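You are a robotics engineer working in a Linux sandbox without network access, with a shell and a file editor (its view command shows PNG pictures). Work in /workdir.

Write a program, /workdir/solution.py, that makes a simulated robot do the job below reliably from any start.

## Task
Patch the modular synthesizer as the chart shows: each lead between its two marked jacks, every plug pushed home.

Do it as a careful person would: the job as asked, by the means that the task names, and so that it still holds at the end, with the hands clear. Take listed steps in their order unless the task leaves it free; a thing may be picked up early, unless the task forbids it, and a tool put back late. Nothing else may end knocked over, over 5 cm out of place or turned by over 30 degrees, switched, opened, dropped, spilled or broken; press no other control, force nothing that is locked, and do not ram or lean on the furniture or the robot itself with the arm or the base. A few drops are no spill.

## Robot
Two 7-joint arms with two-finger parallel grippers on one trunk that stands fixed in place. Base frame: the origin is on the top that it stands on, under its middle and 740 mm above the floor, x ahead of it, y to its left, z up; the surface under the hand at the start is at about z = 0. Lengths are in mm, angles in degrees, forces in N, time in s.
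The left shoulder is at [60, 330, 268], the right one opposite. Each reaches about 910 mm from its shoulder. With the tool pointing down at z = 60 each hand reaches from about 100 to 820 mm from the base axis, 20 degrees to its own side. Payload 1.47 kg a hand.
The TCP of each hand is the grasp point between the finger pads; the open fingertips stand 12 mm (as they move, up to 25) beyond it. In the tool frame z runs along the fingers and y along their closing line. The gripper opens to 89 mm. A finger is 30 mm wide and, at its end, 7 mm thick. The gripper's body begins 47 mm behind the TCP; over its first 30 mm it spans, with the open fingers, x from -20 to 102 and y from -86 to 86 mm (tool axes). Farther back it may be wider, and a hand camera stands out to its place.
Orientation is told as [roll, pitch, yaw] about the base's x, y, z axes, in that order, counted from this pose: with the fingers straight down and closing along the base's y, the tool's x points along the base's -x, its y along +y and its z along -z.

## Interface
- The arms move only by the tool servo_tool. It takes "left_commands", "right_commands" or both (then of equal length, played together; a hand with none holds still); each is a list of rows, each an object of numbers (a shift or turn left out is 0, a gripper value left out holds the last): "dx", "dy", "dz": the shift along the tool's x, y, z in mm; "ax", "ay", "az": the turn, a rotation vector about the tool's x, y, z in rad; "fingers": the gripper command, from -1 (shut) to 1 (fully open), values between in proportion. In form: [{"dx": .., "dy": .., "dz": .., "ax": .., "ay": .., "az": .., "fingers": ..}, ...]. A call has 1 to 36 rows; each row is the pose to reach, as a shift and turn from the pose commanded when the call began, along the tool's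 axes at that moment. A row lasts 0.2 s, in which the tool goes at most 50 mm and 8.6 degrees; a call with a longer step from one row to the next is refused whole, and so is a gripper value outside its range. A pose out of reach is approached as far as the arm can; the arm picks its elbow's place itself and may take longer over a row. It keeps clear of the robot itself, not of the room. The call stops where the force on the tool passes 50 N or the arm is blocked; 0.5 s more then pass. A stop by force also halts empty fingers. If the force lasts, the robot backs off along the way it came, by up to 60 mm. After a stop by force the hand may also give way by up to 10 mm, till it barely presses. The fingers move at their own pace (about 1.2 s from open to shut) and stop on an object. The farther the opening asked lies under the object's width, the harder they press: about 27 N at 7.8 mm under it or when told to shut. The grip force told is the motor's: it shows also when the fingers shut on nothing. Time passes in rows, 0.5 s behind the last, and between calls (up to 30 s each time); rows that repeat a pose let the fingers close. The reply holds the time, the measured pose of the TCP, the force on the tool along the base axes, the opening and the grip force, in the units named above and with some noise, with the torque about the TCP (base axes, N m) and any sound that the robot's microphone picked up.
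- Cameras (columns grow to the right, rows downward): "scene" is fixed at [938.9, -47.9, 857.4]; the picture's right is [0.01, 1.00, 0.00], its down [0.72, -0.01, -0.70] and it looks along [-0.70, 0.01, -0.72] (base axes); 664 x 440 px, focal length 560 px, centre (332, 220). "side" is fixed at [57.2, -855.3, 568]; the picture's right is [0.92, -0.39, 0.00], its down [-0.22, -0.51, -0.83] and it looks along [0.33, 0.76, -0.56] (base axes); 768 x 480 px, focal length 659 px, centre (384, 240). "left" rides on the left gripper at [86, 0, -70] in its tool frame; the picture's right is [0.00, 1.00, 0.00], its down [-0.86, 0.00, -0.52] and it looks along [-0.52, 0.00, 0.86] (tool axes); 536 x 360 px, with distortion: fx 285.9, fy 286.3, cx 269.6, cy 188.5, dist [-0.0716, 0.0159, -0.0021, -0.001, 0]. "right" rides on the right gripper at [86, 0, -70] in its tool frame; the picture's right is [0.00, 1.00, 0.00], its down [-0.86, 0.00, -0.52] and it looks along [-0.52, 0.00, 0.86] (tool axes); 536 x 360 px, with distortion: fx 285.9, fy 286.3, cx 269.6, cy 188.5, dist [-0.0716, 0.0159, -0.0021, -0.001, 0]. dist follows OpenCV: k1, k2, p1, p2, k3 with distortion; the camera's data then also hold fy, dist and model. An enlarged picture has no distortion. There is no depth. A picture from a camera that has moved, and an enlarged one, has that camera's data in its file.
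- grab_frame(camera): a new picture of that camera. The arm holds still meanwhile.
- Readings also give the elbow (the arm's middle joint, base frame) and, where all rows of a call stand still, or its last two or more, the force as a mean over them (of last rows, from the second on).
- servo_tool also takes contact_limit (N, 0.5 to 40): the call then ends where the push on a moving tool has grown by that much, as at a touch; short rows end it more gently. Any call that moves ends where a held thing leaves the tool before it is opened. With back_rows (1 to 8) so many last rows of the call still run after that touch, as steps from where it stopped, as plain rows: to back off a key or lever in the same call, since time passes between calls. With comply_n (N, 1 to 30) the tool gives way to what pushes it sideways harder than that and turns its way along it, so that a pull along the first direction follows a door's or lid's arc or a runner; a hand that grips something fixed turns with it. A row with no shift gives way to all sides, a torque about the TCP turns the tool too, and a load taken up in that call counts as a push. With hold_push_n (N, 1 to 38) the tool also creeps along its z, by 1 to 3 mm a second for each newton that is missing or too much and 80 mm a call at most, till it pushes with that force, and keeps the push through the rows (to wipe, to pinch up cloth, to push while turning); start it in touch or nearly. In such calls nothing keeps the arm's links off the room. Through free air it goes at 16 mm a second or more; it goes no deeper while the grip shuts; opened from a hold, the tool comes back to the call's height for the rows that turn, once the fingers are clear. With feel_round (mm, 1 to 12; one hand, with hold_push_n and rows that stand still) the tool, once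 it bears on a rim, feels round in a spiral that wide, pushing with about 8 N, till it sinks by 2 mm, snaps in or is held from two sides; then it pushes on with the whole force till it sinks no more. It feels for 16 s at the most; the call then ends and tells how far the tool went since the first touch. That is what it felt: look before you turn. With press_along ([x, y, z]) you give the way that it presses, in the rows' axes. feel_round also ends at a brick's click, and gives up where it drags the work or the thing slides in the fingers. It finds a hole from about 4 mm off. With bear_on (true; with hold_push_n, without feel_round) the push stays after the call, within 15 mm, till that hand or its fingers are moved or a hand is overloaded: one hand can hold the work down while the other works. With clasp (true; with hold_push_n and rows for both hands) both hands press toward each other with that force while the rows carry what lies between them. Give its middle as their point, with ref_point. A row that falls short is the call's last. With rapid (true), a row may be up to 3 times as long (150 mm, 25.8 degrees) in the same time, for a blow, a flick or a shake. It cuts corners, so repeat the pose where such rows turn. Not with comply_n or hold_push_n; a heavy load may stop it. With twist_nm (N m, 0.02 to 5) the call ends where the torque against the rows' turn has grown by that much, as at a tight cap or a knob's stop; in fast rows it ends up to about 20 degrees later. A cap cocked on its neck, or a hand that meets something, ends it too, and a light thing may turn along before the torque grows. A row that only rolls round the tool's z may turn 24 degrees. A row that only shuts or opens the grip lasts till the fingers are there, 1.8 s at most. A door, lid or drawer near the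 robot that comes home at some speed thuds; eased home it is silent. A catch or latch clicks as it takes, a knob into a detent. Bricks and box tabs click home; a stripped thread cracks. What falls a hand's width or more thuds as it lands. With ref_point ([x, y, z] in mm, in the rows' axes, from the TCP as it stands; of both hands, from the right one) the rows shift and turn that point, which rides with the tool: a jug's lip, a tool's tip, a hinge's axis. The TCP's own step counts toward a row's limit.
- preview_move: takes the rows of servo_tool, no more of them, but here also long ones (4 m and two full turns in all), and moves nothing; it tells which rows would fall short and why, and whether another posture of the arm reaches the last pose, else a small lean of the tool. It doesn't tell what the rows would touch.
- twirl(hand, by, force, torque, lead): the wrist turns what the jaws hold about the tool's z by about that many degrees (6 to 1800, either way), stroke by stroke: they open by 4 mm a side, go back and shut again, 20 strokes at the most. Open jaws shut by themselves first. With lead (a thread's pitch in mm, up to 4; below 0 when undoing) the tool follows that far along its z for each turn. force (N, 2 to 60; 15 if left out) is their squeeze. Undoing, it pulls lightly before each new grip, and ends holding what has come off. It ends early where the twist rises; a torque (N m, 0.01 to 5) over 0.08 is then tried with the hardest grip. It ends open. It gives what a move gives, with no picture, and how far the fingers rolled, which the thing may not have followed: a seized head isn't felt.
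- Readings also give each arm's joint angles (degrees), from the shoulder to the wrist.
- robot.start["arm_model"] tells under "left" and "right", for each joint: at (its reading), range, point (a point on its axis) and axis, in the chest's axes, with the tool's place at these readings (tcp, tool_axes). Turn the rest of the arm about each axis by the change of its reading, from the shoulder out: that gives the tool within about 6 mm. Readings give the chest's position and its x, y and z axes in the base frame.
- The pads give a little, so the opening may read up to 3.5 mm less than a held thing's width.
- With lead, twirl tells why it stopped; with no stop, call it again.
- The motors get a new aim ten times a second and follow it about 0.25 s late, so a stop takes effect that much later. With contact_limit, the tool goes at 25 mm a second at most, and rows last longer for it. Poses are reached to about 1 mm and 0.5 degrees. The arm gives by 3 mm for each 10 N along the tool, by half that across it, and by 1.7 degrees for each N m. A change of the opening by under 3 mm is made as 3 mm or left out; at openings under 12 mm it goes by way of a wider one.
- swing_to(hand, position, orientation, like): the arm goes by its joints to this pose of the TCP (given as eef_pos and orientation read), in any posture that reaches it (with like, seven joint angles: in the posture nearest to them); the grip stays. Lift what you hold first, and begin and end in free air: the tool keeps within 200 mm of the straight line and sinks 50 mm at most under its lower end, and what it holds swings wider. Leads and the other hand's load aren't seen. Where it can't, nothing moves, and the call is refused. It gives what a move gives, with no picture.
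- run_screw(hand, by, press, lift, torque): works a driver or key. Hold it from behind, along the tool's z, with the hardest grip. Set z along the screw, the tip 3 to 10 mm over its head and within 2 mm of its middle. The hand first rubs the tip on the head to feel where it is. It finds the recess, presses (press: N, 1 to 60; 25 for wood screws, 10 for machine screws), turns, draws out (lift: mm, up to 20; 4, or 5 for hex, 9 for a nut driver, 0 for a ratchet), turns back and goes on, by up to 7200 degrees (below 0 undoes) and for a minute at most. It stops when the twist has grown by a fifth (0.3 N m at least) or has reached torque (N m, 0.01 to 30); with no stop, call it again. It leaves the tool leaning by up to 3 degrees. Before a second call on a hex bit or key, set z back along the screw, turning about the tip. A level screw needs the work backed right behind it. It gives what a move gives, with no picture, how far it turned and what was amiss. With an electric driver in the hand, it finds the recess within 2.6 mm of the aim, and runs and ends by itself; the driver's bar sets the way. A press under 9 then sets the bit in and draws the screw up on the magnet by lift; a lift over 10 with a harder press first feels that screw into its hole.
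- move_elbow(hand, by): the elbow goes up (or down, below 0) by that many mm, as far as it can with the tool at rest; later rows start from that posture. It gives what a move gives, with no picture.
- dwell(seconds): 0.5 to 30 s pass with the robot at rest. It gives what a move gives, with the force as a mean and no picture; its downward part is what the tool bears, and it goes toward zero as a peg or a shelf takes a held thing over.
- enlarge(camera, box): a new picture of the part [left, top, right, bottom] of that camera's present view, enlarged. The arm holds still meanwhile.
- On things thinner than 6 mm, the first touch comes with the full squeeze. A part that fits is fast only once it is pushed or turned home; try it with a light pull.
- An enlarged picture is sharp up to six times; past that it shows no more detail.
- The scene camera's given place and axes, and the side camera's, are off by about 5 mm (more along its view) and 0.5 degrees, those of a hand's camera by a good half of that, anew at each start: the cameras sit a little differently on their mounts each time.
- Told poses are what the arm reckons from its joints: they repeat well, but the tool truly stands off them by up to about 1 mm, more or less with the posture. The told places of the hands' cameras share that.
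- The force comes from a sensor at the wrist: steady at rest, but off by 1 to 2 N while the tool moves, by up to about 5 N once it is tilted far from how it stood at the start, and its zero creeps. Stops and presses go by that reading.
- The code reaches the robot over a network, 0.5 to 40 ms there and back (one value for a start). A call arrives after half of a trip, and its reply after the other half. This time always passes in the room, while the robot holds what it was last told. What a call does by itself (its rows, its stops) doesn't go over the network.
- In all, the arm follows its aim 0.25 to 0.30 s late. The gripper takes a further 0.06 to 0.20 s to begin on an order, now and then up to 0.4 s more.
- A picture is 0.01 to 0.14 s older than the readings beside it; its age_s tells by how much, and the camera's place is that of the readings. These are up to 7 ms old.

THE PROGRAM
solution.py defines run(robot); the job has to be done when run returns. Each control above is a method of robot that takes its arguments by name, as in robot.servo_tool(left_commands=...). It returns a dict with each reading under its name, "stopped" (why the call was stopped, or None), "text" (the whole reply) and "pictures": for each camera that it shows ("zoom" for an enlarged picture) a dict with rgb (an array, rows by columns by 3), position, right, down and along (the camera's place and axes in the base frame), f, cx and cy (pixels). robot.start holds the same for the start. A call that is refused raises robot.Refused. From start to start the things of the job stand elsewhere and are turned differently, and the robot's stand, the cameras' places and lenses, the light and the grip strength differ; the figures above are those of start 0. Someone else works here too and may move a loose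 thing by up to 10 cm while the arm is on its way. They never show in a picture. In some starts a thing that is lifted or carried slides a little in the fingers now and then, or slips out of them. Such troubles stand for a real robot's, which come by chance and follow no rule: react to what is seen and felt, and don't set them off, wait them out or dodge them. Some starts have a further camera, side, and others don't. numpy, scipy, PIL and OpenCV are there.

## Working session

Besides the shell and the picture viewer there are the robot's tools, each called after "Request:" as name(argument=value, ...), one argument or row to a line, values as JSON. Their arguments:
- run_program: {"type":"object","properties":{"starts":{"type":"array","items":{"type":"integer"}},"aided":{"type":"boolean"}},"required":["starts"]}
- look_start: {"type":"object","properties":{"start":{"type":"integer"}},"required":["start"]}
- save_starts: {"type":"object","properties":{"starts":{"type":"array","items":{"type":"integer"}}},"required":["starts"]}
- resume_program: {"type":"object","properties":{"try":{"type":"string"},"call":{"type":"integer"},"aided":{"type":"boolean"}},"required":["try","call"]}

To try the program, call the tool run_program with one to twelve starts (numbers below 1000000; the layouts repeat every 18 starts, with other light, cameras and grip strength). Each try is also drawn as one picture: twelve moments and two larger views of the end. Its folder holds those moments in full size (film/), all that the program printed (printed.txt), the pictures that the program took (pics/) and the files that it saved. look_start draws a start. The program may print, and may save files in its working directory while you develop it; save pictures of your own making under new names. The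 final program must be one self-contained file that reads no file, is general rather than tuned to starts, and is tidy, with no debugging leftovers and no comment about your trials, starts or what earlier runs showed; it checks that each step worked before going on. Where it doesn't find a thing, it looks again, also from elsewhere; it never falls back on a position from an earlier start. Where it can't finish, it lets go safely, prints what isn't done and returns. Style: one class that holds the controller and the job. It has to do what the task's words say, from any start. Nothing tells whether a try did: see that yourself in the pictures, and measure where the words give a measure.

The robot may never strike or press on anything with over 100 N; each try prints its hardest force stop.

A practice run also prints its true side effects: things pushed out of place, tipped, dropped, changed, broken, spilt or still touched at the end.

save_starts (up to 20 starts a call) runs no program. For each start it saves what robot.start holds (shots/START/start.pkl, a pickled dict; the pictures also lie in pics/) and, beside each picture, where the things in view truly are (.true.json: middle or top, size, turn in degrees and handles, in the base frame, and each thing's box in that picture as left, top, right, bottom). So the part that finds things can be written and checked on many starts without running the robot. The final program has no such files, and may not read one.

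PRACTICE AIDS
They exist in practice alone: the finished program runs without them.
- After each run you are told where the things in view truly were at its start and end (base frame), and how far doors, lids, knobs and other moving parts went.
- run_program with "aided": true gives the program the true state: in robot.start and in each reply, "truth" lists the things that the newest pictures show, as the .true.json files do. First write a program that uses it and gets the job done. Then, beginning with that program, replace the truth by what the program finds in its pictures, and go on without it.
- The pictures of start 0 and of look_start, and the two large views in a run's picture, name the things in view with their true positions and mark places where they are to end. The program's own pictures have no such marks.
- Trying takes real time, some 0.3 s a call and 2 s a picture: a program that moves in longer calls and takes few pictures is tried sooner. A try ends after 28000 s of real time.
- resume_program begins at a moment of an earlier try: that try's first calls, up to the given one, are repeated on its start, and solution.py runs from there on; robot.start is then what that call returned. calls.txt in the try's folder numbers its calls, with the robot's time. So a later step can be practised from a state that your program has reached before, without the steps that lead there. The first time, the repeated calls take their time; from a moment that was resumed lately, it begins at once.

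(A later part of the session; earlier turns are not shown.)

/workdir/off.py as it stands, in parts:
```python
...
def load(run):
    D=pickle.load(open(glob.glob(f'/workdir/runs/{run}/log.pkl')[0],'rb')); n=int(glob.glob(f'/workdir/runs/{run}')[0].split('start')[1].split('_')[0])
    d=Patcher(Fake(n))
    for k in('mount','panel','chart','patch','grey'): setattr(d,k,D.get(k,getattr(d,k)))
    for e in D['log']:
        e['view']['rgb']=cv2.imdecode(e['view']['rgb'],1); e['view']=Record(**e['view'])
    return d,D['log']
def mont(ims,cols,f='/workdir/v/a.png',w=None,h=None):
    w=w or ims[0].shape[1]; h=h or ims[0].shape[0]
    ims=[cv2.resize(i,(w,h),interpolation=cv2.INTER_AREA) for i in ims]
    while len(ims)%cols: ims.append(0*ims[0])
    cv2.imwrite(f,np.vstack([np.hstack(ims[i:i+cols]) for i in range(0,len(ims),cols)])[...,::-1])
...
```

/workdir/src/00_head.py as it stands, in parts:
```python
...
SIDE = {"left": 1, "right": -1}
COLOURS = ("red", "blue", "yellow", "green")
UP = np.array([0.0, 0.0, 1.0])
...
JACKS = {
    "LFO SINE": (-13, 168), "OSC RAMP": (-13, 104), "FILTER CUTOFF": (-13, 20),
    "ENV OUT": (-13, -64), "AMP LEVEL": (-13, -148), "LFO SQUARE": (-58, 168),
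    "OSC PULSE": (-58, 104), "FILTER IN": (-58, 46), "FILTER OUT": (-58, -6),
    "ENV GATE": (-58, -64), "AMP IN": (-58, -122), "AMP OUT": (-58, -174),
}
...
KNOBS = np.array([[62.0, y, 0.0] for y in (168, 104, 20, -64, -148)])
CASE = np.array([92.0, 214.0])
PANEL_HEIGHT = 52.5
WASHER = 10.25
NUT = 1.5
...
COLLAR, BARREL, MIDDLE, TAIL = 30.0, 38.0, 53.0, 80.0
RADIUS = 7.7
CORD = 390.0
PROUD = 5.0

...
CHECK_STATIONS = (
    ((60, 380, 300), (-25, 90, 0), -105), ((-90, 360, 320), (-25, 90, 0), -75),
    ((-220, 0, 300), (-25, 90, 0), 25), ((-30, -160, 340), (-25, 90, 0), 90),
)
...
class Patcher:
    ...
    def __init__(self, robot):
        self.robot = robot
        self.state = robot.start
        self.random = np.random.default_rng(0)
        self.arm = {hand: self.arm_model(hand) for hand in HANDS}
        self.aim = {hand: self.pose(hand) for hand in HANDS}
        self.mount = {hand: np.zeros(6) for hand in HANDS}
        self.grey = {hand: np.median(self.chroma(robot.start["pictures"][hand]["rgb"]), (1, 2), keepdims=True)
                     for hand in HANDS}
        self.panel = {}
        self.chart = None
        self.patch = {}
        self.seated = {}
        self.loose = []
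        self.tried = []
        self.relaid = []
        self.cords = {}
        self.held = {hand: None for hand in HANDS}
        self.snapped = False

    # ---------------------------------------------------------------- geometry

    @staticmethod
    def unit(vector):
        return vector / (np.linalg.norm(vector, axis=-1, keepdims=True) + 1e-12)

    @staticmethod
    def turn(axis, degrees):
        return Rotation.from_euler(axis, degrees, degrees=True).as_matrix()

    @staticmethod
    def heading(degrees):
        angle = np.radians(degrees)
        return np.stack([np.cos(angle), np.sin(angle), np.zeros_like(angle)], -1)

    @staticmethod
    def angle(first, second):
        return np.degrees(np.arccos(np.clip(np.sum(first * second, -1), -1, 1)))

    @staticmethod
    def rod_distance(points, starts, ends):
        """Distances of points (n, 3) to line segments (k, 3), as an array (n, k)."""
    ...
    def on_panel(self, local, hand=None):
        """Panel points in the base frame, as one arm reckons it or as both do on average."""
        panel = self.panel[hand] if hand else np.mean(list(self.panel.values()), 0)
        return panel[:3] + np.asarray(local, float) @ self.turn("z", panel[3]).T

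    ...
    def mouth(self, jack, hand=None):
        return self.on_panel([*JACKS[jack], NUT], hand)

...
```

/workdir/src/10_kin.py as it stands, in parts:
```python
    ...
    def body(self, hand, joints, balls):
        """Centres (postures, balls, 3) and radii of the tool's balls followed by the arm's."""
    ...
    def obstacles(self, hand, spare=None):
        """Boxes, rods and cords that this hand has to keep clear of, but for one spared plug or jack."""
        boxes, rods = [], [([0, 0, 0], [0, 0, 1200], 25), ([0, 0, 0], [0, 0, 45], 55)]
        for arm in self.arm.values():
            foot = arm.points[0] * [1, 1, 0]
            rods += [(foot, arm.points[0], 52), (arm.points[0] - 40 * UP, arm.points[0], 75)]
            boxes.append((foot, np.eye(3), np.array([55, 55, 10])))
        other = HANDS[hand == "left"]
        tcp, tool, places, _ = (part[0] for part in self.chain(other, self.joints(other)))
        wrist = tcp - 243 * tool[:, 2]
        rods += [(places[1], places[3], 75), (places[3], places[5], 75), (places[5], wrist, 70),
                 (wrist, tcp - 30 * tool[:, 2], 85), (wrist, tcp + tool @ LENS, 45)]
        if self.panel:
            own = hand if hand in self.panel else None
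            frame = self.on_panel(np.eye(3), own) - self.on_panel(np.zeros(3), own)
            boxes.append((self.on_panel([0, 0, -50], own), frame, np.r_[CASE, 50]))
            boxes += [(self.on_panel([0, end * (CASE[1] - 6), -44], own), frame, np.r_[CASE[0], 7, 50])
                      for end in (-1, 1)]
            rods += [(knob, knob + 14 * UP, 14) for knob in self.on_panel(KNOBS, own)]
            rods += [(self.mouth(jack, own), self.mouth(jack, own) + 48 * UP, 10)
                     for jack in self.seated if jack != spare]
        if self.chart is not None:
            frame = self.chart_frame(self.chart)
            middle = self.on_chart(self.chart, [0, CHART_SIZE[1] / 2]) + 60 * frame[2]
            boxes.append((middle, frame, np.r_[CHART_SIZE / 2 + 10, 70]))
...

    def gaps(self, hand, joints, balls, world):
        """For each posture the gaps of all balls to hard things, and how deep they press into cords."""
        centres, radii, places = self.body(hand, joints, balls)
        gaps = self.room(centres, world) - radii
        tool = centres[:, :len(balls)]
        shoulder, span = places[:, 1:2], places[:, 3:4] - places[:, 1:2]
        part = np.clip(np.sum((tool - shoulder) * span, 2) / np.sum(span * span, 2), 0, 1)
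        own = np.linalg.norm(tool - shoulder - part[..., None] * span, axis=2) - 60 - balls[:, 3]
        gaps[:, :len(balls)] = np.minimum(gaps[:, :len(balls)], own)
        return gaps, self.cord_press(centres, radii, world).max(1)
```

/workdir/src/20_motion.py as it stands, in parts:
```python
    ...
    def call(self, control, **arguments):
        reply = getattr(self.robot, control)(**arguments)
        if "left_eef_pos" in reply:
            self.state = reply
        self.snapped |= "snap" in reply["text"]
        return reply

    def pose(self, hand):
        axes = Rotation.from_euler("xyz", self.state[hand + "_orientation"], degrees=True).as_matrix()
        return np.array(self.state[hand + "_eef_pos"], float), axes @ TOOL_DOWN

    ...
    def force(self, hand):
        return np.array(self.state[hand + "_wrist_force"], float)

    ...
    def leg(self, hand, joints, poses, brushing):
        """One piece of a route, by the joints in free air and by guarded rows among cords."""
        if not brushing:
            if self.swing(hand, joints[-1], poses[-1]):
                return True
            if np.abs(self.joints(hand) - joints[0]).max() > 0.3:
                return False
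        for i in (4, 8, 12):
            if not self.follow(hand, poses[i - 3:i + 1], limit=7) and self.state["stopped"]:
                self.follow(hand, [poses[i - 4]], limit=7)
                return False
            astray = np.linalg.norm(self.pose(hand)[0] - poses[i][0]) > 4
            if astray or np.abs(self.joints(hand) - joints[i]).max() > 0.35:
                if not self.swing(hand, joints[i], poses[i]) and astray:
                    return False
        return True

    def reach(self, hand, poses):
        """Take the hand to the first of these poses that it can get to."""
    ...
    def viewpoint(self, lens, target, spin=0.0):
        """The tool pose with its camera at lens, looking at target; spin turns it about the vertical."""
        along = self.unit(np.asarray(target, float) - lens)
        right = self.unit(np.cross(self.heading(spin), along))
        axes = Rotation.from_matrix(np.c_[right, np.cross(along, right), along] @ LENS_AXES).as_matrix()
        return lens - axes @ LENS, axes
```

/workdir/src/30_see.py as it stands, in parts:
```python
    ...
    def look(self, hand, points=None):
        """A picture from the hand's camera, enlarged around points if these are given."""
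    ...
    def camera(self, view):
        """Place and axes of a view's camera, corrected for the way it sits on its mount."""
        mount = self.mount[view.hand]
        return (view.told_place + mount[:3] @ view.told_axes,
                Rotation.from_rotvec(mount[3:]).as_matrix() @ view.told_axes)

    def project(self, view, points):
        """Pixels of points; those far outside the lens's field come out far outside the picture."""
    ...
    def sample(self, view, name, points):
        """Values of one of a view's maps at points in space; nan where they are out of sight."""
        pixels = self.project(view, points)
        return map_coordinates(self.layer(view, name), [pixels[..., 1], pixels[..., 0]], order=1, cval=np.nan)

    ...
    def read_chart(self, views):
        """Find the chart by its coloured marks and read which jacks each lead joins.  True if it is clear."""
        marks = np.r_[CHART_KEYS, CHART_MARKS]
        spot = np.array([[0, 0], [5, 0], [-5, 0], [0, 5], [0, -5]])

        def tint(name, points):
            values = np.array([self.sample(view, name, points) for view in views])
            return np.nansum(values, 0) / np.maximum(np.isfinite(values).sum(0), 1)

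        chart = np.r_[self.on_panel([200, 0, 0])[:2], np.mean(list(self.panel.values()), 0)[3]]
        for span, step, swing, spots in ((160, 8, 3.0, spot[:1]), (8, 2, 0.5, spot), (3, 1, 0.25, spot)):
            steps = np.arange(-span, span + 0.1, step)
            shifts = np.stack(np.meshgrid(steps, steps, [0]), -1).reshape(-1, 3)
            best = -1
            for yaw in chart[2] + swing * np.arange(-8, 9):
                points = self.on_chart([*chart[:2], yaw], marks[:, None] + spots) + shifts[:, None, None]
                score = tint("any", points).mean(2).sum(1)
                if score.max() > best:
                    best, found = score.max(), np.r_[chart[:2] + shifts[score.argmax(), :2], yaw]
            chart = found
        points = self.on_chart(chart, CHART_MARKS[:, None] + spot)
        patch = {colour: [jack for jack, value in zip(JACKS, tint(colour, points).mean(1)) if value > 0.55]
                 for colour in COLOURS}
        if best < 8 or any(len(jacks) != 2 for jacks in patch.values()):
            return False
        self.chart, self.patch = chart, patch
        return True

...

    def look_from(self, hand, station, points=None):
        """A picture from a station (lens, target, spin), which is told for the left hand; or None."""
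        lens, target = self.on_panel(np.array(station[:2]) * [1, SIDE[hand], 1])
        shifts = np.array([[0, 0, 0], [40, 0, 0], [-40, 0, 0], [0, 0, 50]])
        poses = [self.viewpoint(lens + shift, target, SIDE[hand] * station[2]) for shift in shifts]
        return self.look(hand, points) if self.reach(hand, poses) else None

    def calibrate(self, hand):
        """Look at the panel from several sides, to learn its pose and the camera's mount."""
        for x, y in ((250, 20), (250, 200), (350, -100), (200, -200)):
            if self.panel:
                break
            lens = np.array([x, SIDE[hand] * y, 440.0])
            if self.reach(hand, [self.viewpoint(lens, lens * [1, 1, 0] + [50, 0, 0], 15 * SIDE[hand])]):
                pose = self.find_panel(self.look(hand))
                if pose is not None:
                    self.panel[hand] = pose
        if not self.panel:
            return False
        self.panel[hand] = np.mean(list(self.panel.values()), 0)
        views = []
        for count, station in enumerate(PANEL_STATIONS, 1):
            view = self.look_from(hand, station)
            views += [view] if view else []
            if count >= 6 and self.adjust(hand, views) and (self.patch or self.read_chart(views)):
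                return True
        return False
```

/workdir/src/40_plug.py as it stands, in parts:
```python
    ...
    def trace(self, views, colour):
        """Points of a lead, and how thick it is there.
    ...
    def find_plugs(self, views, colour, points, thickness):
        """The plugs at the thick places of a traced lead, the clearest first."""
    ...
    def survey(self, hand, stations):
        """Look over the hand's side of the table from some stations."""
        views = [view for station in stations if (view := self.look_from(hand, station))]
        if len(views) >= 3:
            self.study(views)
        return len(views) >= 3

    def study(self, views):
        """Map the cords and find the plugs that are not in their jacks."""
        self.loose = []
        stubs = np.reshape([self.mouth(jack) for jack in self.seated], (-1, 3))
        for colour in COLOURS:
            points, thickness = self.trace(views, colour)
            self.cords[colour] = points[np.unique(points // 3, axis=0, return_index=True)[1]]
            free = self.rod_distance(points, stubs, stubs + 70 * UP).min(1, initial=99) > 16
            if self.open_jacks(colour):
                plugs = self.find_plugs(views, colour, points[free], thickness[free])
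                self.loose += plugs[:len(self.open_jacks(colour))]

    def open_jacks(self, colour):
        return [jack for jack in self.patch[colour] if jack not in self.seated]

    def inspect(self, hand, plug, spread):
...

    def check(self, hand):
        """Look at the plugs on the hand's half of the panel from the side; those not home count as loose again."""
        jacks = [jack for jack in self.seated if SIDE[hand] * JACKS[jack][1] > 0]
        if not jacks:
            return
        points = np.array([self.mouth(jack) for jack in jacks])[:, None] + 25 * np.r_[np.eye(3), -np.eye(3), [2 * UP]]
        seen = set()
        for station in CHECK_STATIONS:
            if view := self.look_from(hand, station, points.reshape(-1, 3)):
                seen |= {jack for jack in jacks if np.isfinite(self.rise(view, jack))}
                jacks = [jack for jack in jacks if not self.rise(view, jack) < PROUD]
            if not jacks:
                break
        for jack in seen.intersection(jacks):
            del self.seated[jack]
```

View /workdir/v/a.png

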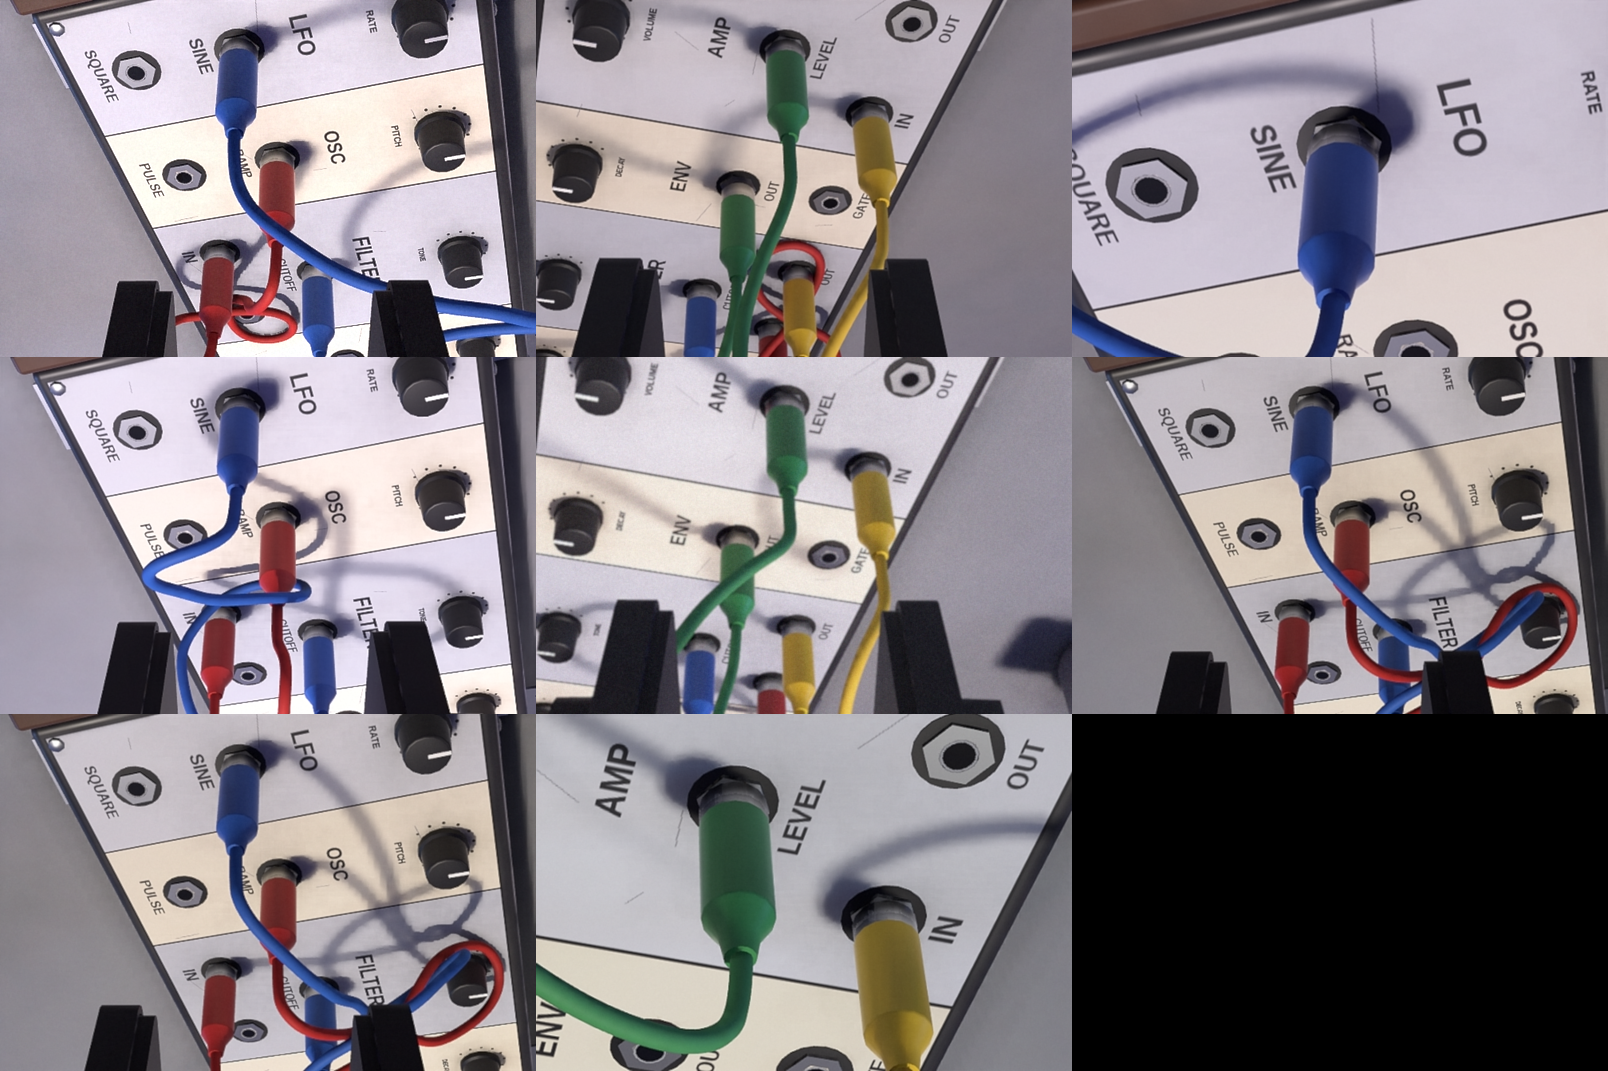

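```bash
cd /workdir && cp -r src src_v2 && python - <<'EOF'
import re
def sub(f,a,b,cnt=1):
    s=open(f).read(); assert s.count(a)>=1,(f,a); open(f,'w').write(s.replace(a,b,cnt))
def method(f,name,new):
    s=open(f).read()
    m=re.search(r'(    @staticmethod\n)?    def %s\(.*?(?=\n    def |\n    @static|\n    # ---|\Z)'%name,s,re.S); assert m,name
    open(f,'w').write(s[:m.start()]+new.strip('\n')+'\n'+s[m.end():])
H,K,M,S,G,P,A=['src/%s.py'%n for n in('00_head','10_kin','20_motion','30_see','40_plug','50_plan','60_act')]
sub(H,'CASE = np.array([92.0, 214.0])','CASE = np.array([93.0, 217.5])')
sub(H,'PROUD = 5.0','PROUD = 1.5')
sub(H,"        self.seated = {}\n","        self.seated = {}\n        self.proud = {}\n")
sub(K,"rods += [(foot, arm.points[0], 52), (arm.points[0] - 40 * UP, arm.points[0], 75)]","rods += [(foot, arm.points[0], 60), (arm.points[0] - 40 * UP, arm.points[0], 82)]")
sub(K,"rods += [(places[1], places[3], 75), (places[3]","rods += [(places[1], places[3], 92), (places[3]")
sub(K,"self.on_panel([0, end * (CASE[1] - 6), -44], own), frame, np.r_[CASE[0], 7, 50])","self.on_panel([0, end * (CASE[1] - 6), -46], own), frame, np.r_[CASE[0], 6, 50])")
sub(K,"axis=2) - 60 - balls[:, 3]","axis=2) - 68 - balls[:, 3]")
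sub(K,"""    def gaps(self""","""    @staticmethod
    def arch(mouth, anchor):
        \"\"\"Points all over the space that a cord may take up between a plug just put in and its anchor.\"\"\"
        part = np.linspace(0, 1, 30)[:, None]
        rise = 660 * part * (1 - part) * UP
        line = mouth + 20 * UP + (anchor - mouth) * part ** 2 * (3 - 2 * part) + rise
        leans = np.array([[0, 0, 0], [1, 0, -0.3], [-1, 0, -0.3], [0, 1, -0.3], [0, -1, -0.3]])
        return np.concatenate([line + 0.3 * lean * rise[:, 2:] for lean in leans])

    def gaps(self""")
method(M,'follow','''
    def row(self, hand, place, axes):
        """The servo row that takes the tool from where it was last sent to a pose."""
        origin, frame = self.aim[hand]
        values = np.r_[(place - origin) @ frame, Rotation.from_matrix(frame.T @ axes).as_rotvec()]
        return dict(zip(("dx", "dy", "dz", "ax", "ay", "az"), values.tolist()))

    def possible(self, hand, pose):
        """Whether the robot finds a posture for a pose that keeps clear of its own body."""
        reply = self.call("preview_move", **{hand + "_commands": [self.row(hand, *pose)]})
        return "no clear posture" not in reply["text"]

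    def follow(self, hand, poses, limit=None, step=20.0):
        """Move the tool along straight lines through poses.  False if it was stopped or fell short."""
        dense, (last_place, last_axes) = [], self.aim[hand]
        for place, axes in poses:
            spin = Rotation.from_matrix(last_axes.T @ axes).as_rotvec()
            count = int(max(np.linalg.norm(place - last_place) / step, np.linalg.norm(spin) / 0.1)) + 1
            dense += [(last_place + (place - last_place) * part,
                       last_axes @ Rotation.from_rotvec(spin * part).as_matrix())
                      for part in np.arange(1, count + 1) / count]
            last_place, last_axes = place, axes
        options = {"contact_limit": float(limit)} if limit else {}
        while dense:
            batch, dense = dense[:30], dense[30:]
            reply = self.call("servo_tool", **{hand + "_commands": [self.row(hand, *pose) for pose in batch]}, **options)
            self.aim[hand] = batch[-1]
            short = np.linalg.norm(self.pose(hand)[0] - batch[-1][0]) - 0.35 * np.linalg.norm(self.force(hand))
            if reply["stopped"] or short > 4:
                self.aim[hand] = self.pose(hand)
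                return False
        return True
''')
sub(M,"poses[i - 3:i + 1], limit=7)","poses[i - 3:i + 1], limit=5)")
# chart re-finding
sub(S,"""        if best < 8 or any(len(jacks) != 2 for jacks in patch.values()):
            return False
""","""        if best < 8 or any(len(jacks) != 2 for jacks in patch.values()) or self.patch not in ({}, patch):
            return False
""")
method(G,'study','''
    def study(self, views):
        """Map the cords and find the plugs that are not home."""
        self.loose = []
        stubs = np.reshape([self.mouth(jack) for jack in [*self.seated, *self.proud]], (-1, 3))
        for colour in COLOURS:
            points, thickness = self.trace(views, colour)
            self.cords[colour] = points[np.unique(points // 3, axis=0, return_index=True)[1]]
            free = self.rod_distance(points, stubs, stubs + 80 * UP).min(1, initial=99) > 16
            plugs = [Record(colour=colour, tip=self.mouth(jack) + (self.proud[jack] - COLLAR) * UP, axis=-UP, score=1.0)
                     for jack in self.patch[colour] if jack in self.proud]
            if len(plugs) < len(self.open_jacks(colour)):
                plugs += self.find_plugs(views, colour, points[free], thickness[free])
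            self.loose += plugs[:len(self.open_jacks(colour))]
''')
method(G,'rise','''
    def rise(self, hand, jack):
        """How far the plug in a jack stands above home, seen from aslant; inf if there is none, nan if unclear.

        The lower edge of its barrel is measured against the front edge of the jack's washer.
        """
        centre, heights = self.on_panel([*JACKS[jack], 0], hand), np.arange(-4, 42, 0.2)
        view = self.look(hand, centre + 20 * UP + 28 * np.r_[np.eye(3), -np.eye(3)])
        front = self.unit((self.camera(view)[0] - centre) * [1, 1, 0])
        spokes = np.array([front @ self.turn("z", angle) for angle in np.linspace(-36, 36, 7)])
        lifted = centre + heights[:, None, None] * UP
        tint = self.sample(view, self.seated[jack], lifted + RADIUS * spokes)
        light = self.sample(view, "light", lifted[heights < 4] + WASHER * spokes)
        if np.isnan(tint).any() or np.isnan(light).any():
            return np.nan
        if tint.mean() < 0.05:
            return np.inf
        edges = heights[[np.cumsum(0.5 * tint.max() - tint, 0).argmax(0), np.diff(light, axis=0).argmin(0)]]
        barrel, washer = np.median(edges, 1)
        clear = (np.abs(edges - [[barrel], [washer]]) < 0.7).sum(1).min() >= 5
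        rise = barrel - washer - (NUT + BARREL - COLLAR)
        return rise if clear and rise > -2.5 else np.nan

    def reopen(self, jack, rise):
        """Note that the plug in a jack is not home."""
        del self.seated[jack]
        if rise < COLLAR:
            self.proud[jack] = rise
''')
method(G,'check','''
    def check(self, hand):
        """Look from the side at the plugs on the hand's half of the panel, and note those that are not home."""
        rises = {jack: [] for jack in self.seated if SIDE[hand] * JACKS[jack][1] > 0}
        for station in CHECK_STATIONS:
            if rises and self.visit(hand, station):
                rises = {jack: [*seen, self.rise(hand, jack)] for jack, seen in rises.items()}
                rises = {jack: seen for jack, seen in rises.items() if not seen[-1] < PROUD}
        for jack, seen in rises.items():
            if not np.isnan(seen).all():
                self.reopen(jack, np.nanmin(seen))
''')
method(S,'look_from','''
    def visit(self, hand, station):
        """Take the camera to a station (lens, target, spin), which is told for the left hand."""
        lens, target = self.on_panel(np.array(station[:2]) * [1, SIDE[hand], 1])
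        shifts = np.array([[0, 0, 0], [40, 0, 0], [-40, 0, 0], [0, 0, 50]])
        return self.reach(hand, [self.viewpoint(lens + shift, target, SIDE[hand] * station[2]) for shift in shifts])
''')
sub(S,"""            view = self.look_from(hand, station)
            views += [view] if view else []
""","""            views += [self.look(hand)] if self.visit(hand, station) else []
""")
sub(G,"views = [view for station in stations if (view := self.look_from(hand, station))]","views = [self.look(hand) for station in stations if self.visit(hand, station)]")
EOF
cat > h8.py <<'EOF'
from off import *
for r in sys.argv[1:]:
    d,L=load(r); out=[]
    for i,e in enumerate(L):
        if e['tag'] not in('check','seat'): continue
        v=e['view']; d.look=lambda h,p:v; d.seated=e['seated']
        js=[e['arg']] if e['tag']=='seat' else [j for j in e['seated'] if SIDE[v.hand]*JACKS[j][1]>0]
        out.append(e['tag'][0]+' '+' '.join('%.1f'%d.rise(v.hand,j) for j in js))
    print(r,' | '.join(out))
EOF
python h8.py 011_start0 011_start1 011_start3 011_start8 011_start11 011_start14
```

```text
011_start0 s nan | c 0.3 | s nan | c 0.1 | s nan | s nan | s nan | c nan 0.3 nan 0.3 | s nan | s nan | s nan | c -0.5 -0.3 -0.1 -0.5
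011_start1 s nan | s nan | s nan | c 0.3 0.3 0.3 | s nan | s nan | s nan | s nan | c nan -0.1 nan nan | c 0.3 0.1 0.3 | c 0.1 0.1 -0.1 nan | c 0.5 0.3 0.1 | c nan -0.1 0.3 nan
011_start3 s nan | c nan | s nan | s nan | s nan | s nan | c nan -0.1 -0.3 -0.3 | s nan | s nan | c 0.3 0.9 -0.1 | c 0.1 -0.1 -0.1 -0.1 | c nan 0.7 0.1 | c nan 0.1 -0.3 0.1
011_start8 s nan | s nan | s nan | s nan | c 0.9 nan 0.5 -0.1 | s nan | s nan | s nan | s nan | c -0.1 2.9 -0.3 -0.3
011_start11 s nan | c 0.3 | s nan | s nan | s nan | c -0.1 -0.1 0.1 | s nan | s nan | c nan 0.3 -0.1 | s nan | c -0.1 -0.3 0.1 nan | c 0.3 0.3 -0.1 | c -0.1 0.1 0.1 nan
011_start14 s nan | s nan | s nan | s nan | c nan nan nan nan | s nan | s nan | c -0.3 -0.5 | c nan nan nan nan | c -0.5 -0.5 | c nan nan nan nan | c -0.3 -0.1
```

```bash
cd /workdir && cat > h9.py <<'EOF'
from off import *
ims=[]
for r in sys.argv[1:]:
    d,L=load(r); seen=set()
    for i,e in enumerate(L):
        if e['tag'] not in('check',): continue
        view=e['view']; hand=view.hand; d.look=lambda h,p:view; d.seated=e['seated']; self=d
        for jack in [j for j in e['seated'] if SIDE[hand]*JACKS[j][1]>0]:
            if np.isfinite(d.rise(hand,jack)) or jack in seen: continue
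            seen.add(jack)
            centre, heights = self.on_panel([*JACKS[jack], 0], hand), np.arange(-4, 42, 0.2)
            front = self.unit((self.camera(view)[0] - centre) * [1, 1, 0])
            spokes = np.array([front @ self.turn("z", angle) for angle in np.linspace(-36, 36, 7)])
            lifted = centre + heights[:, None, None] * UP
            tint = self.sample(view, self.seated[jack], lifted + RADIUS * spokes)
            light = self.sample(view, "light", lifted[heights < 4] + WASHER * spokes)
            edges = heights[[np.cumsum(0.5 * tint.max() - tint, 0).argmax(0), np.diff(light, axis=0).argmin(0)]]
            print(r,i,jack,np.isnan(tint).sum(),np.isnan(light).sum(),*edges)
            c=d.project(view,centre+8*UP).astype(int); ims.append(cv2.getRectSubPix(view.rgb,(120,120),(float(c[0]),float(c[1]))))
mont(ims,6,w=240,h=240)
EOF
python h9.py 011_start0 011_start1 011_start3 011_start8 011_start11 011_start14
```

```text
011_start0 172 LFO SINE 0 0 [11.8 10.8 10.4 10.2  9.8  9.4  9. ] [0.8 0.8 0.2 0.2 0.8 0.2 0. ]
011_start0 172 FILTER IN 0 0 [11.  11.  10.6 10.6 10.4 10.2  9.8] [ 2.8 -4.  -3.6 -3.2  3.6  3.6  2.6]
011_start1 144 AMP LEVEL 0 0 [10.4  9.8  9.8  9.8  9.6  9.2  8.8] [ 1.   0.8  0.4 -0.2 -0.2 -1.2 -1.8]
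011_start1 144 AMP IN 0 0 [10.4 10.2  9.8  9.6  9.6  9.2  9. ] [ 1.   0.6  0.4 -0.2 -0.2 -0.2 -1.2]
011_start1 144 FILTER OUT 0 0 [ 9.6  9.6  9.4 41.8 41.8 41.8 36.2] [ 0.2 -0.2 -0.4 -0.4 -1.2  1.8  0.4]
011_start3 50 LFO SINE 0 0 [11.6 10.6 10.   9.8  9.4  9.4  9. ] [ 0.6  0.4  0.2  0.   0.2 -0.4 -0.6]
011_start3 142 AMP LEVEL 0 0 [10.2 10.   9.8  9.8  9.6  9.4  9. ] [ 1.4  0.8  0.6  0.4  0.2 -0.6 -0.4]
011_start8 71 FILTER CUTOFF 0 0 [ 8.8  8.8  9.  -4.  -4.  -4.  -4. ] [-1.2  1.4  2.4  3.4 -3.8 -3.6 -3.4]
011_start11 242 LFO SINE 0 0 [12.6 11.8 11.2 10.8 10.6 10.   9.8] [1.8 1.  1.2 1.4 0.6 0.4 0.2]
011_start11 269 FILTER OUT 0 0 [10.  10.  25.8 25.  23.8 22.4 20.8] [0.2 0.6 0.4 0.2 0.  0.4 0.2]
011_start14 81 LFO SINE 0 0 [36.4 11.6 10.8 10.   9.6  8.8  8.2] [ 1.2  0.4 -0.2  0.2 -0.8 -1.  -1.6]
011_start14 81 OSC RAMP 0 0 [11.8 10.8 10.4 10.2  9.8  9.4  8.8] [ 1.2  1.2  0.2  0.  -0.2 -0.2 -0.8]
011_start14 81 FILTER IN 0 0 [11.  10.4 10.   9.8  9.6  9.   8.6] [ 1.   0.4  0.2  0.4  0.  -0.2 -0.4]
011_start14 81 FILTER CUTOFF 0 0 [11.8 -4.  -4.  -2.4 -1.4 -0.8 -0.8] [ 2.4  3.4 -3.2 -1.   0.4 -0.4 -0.4]
```

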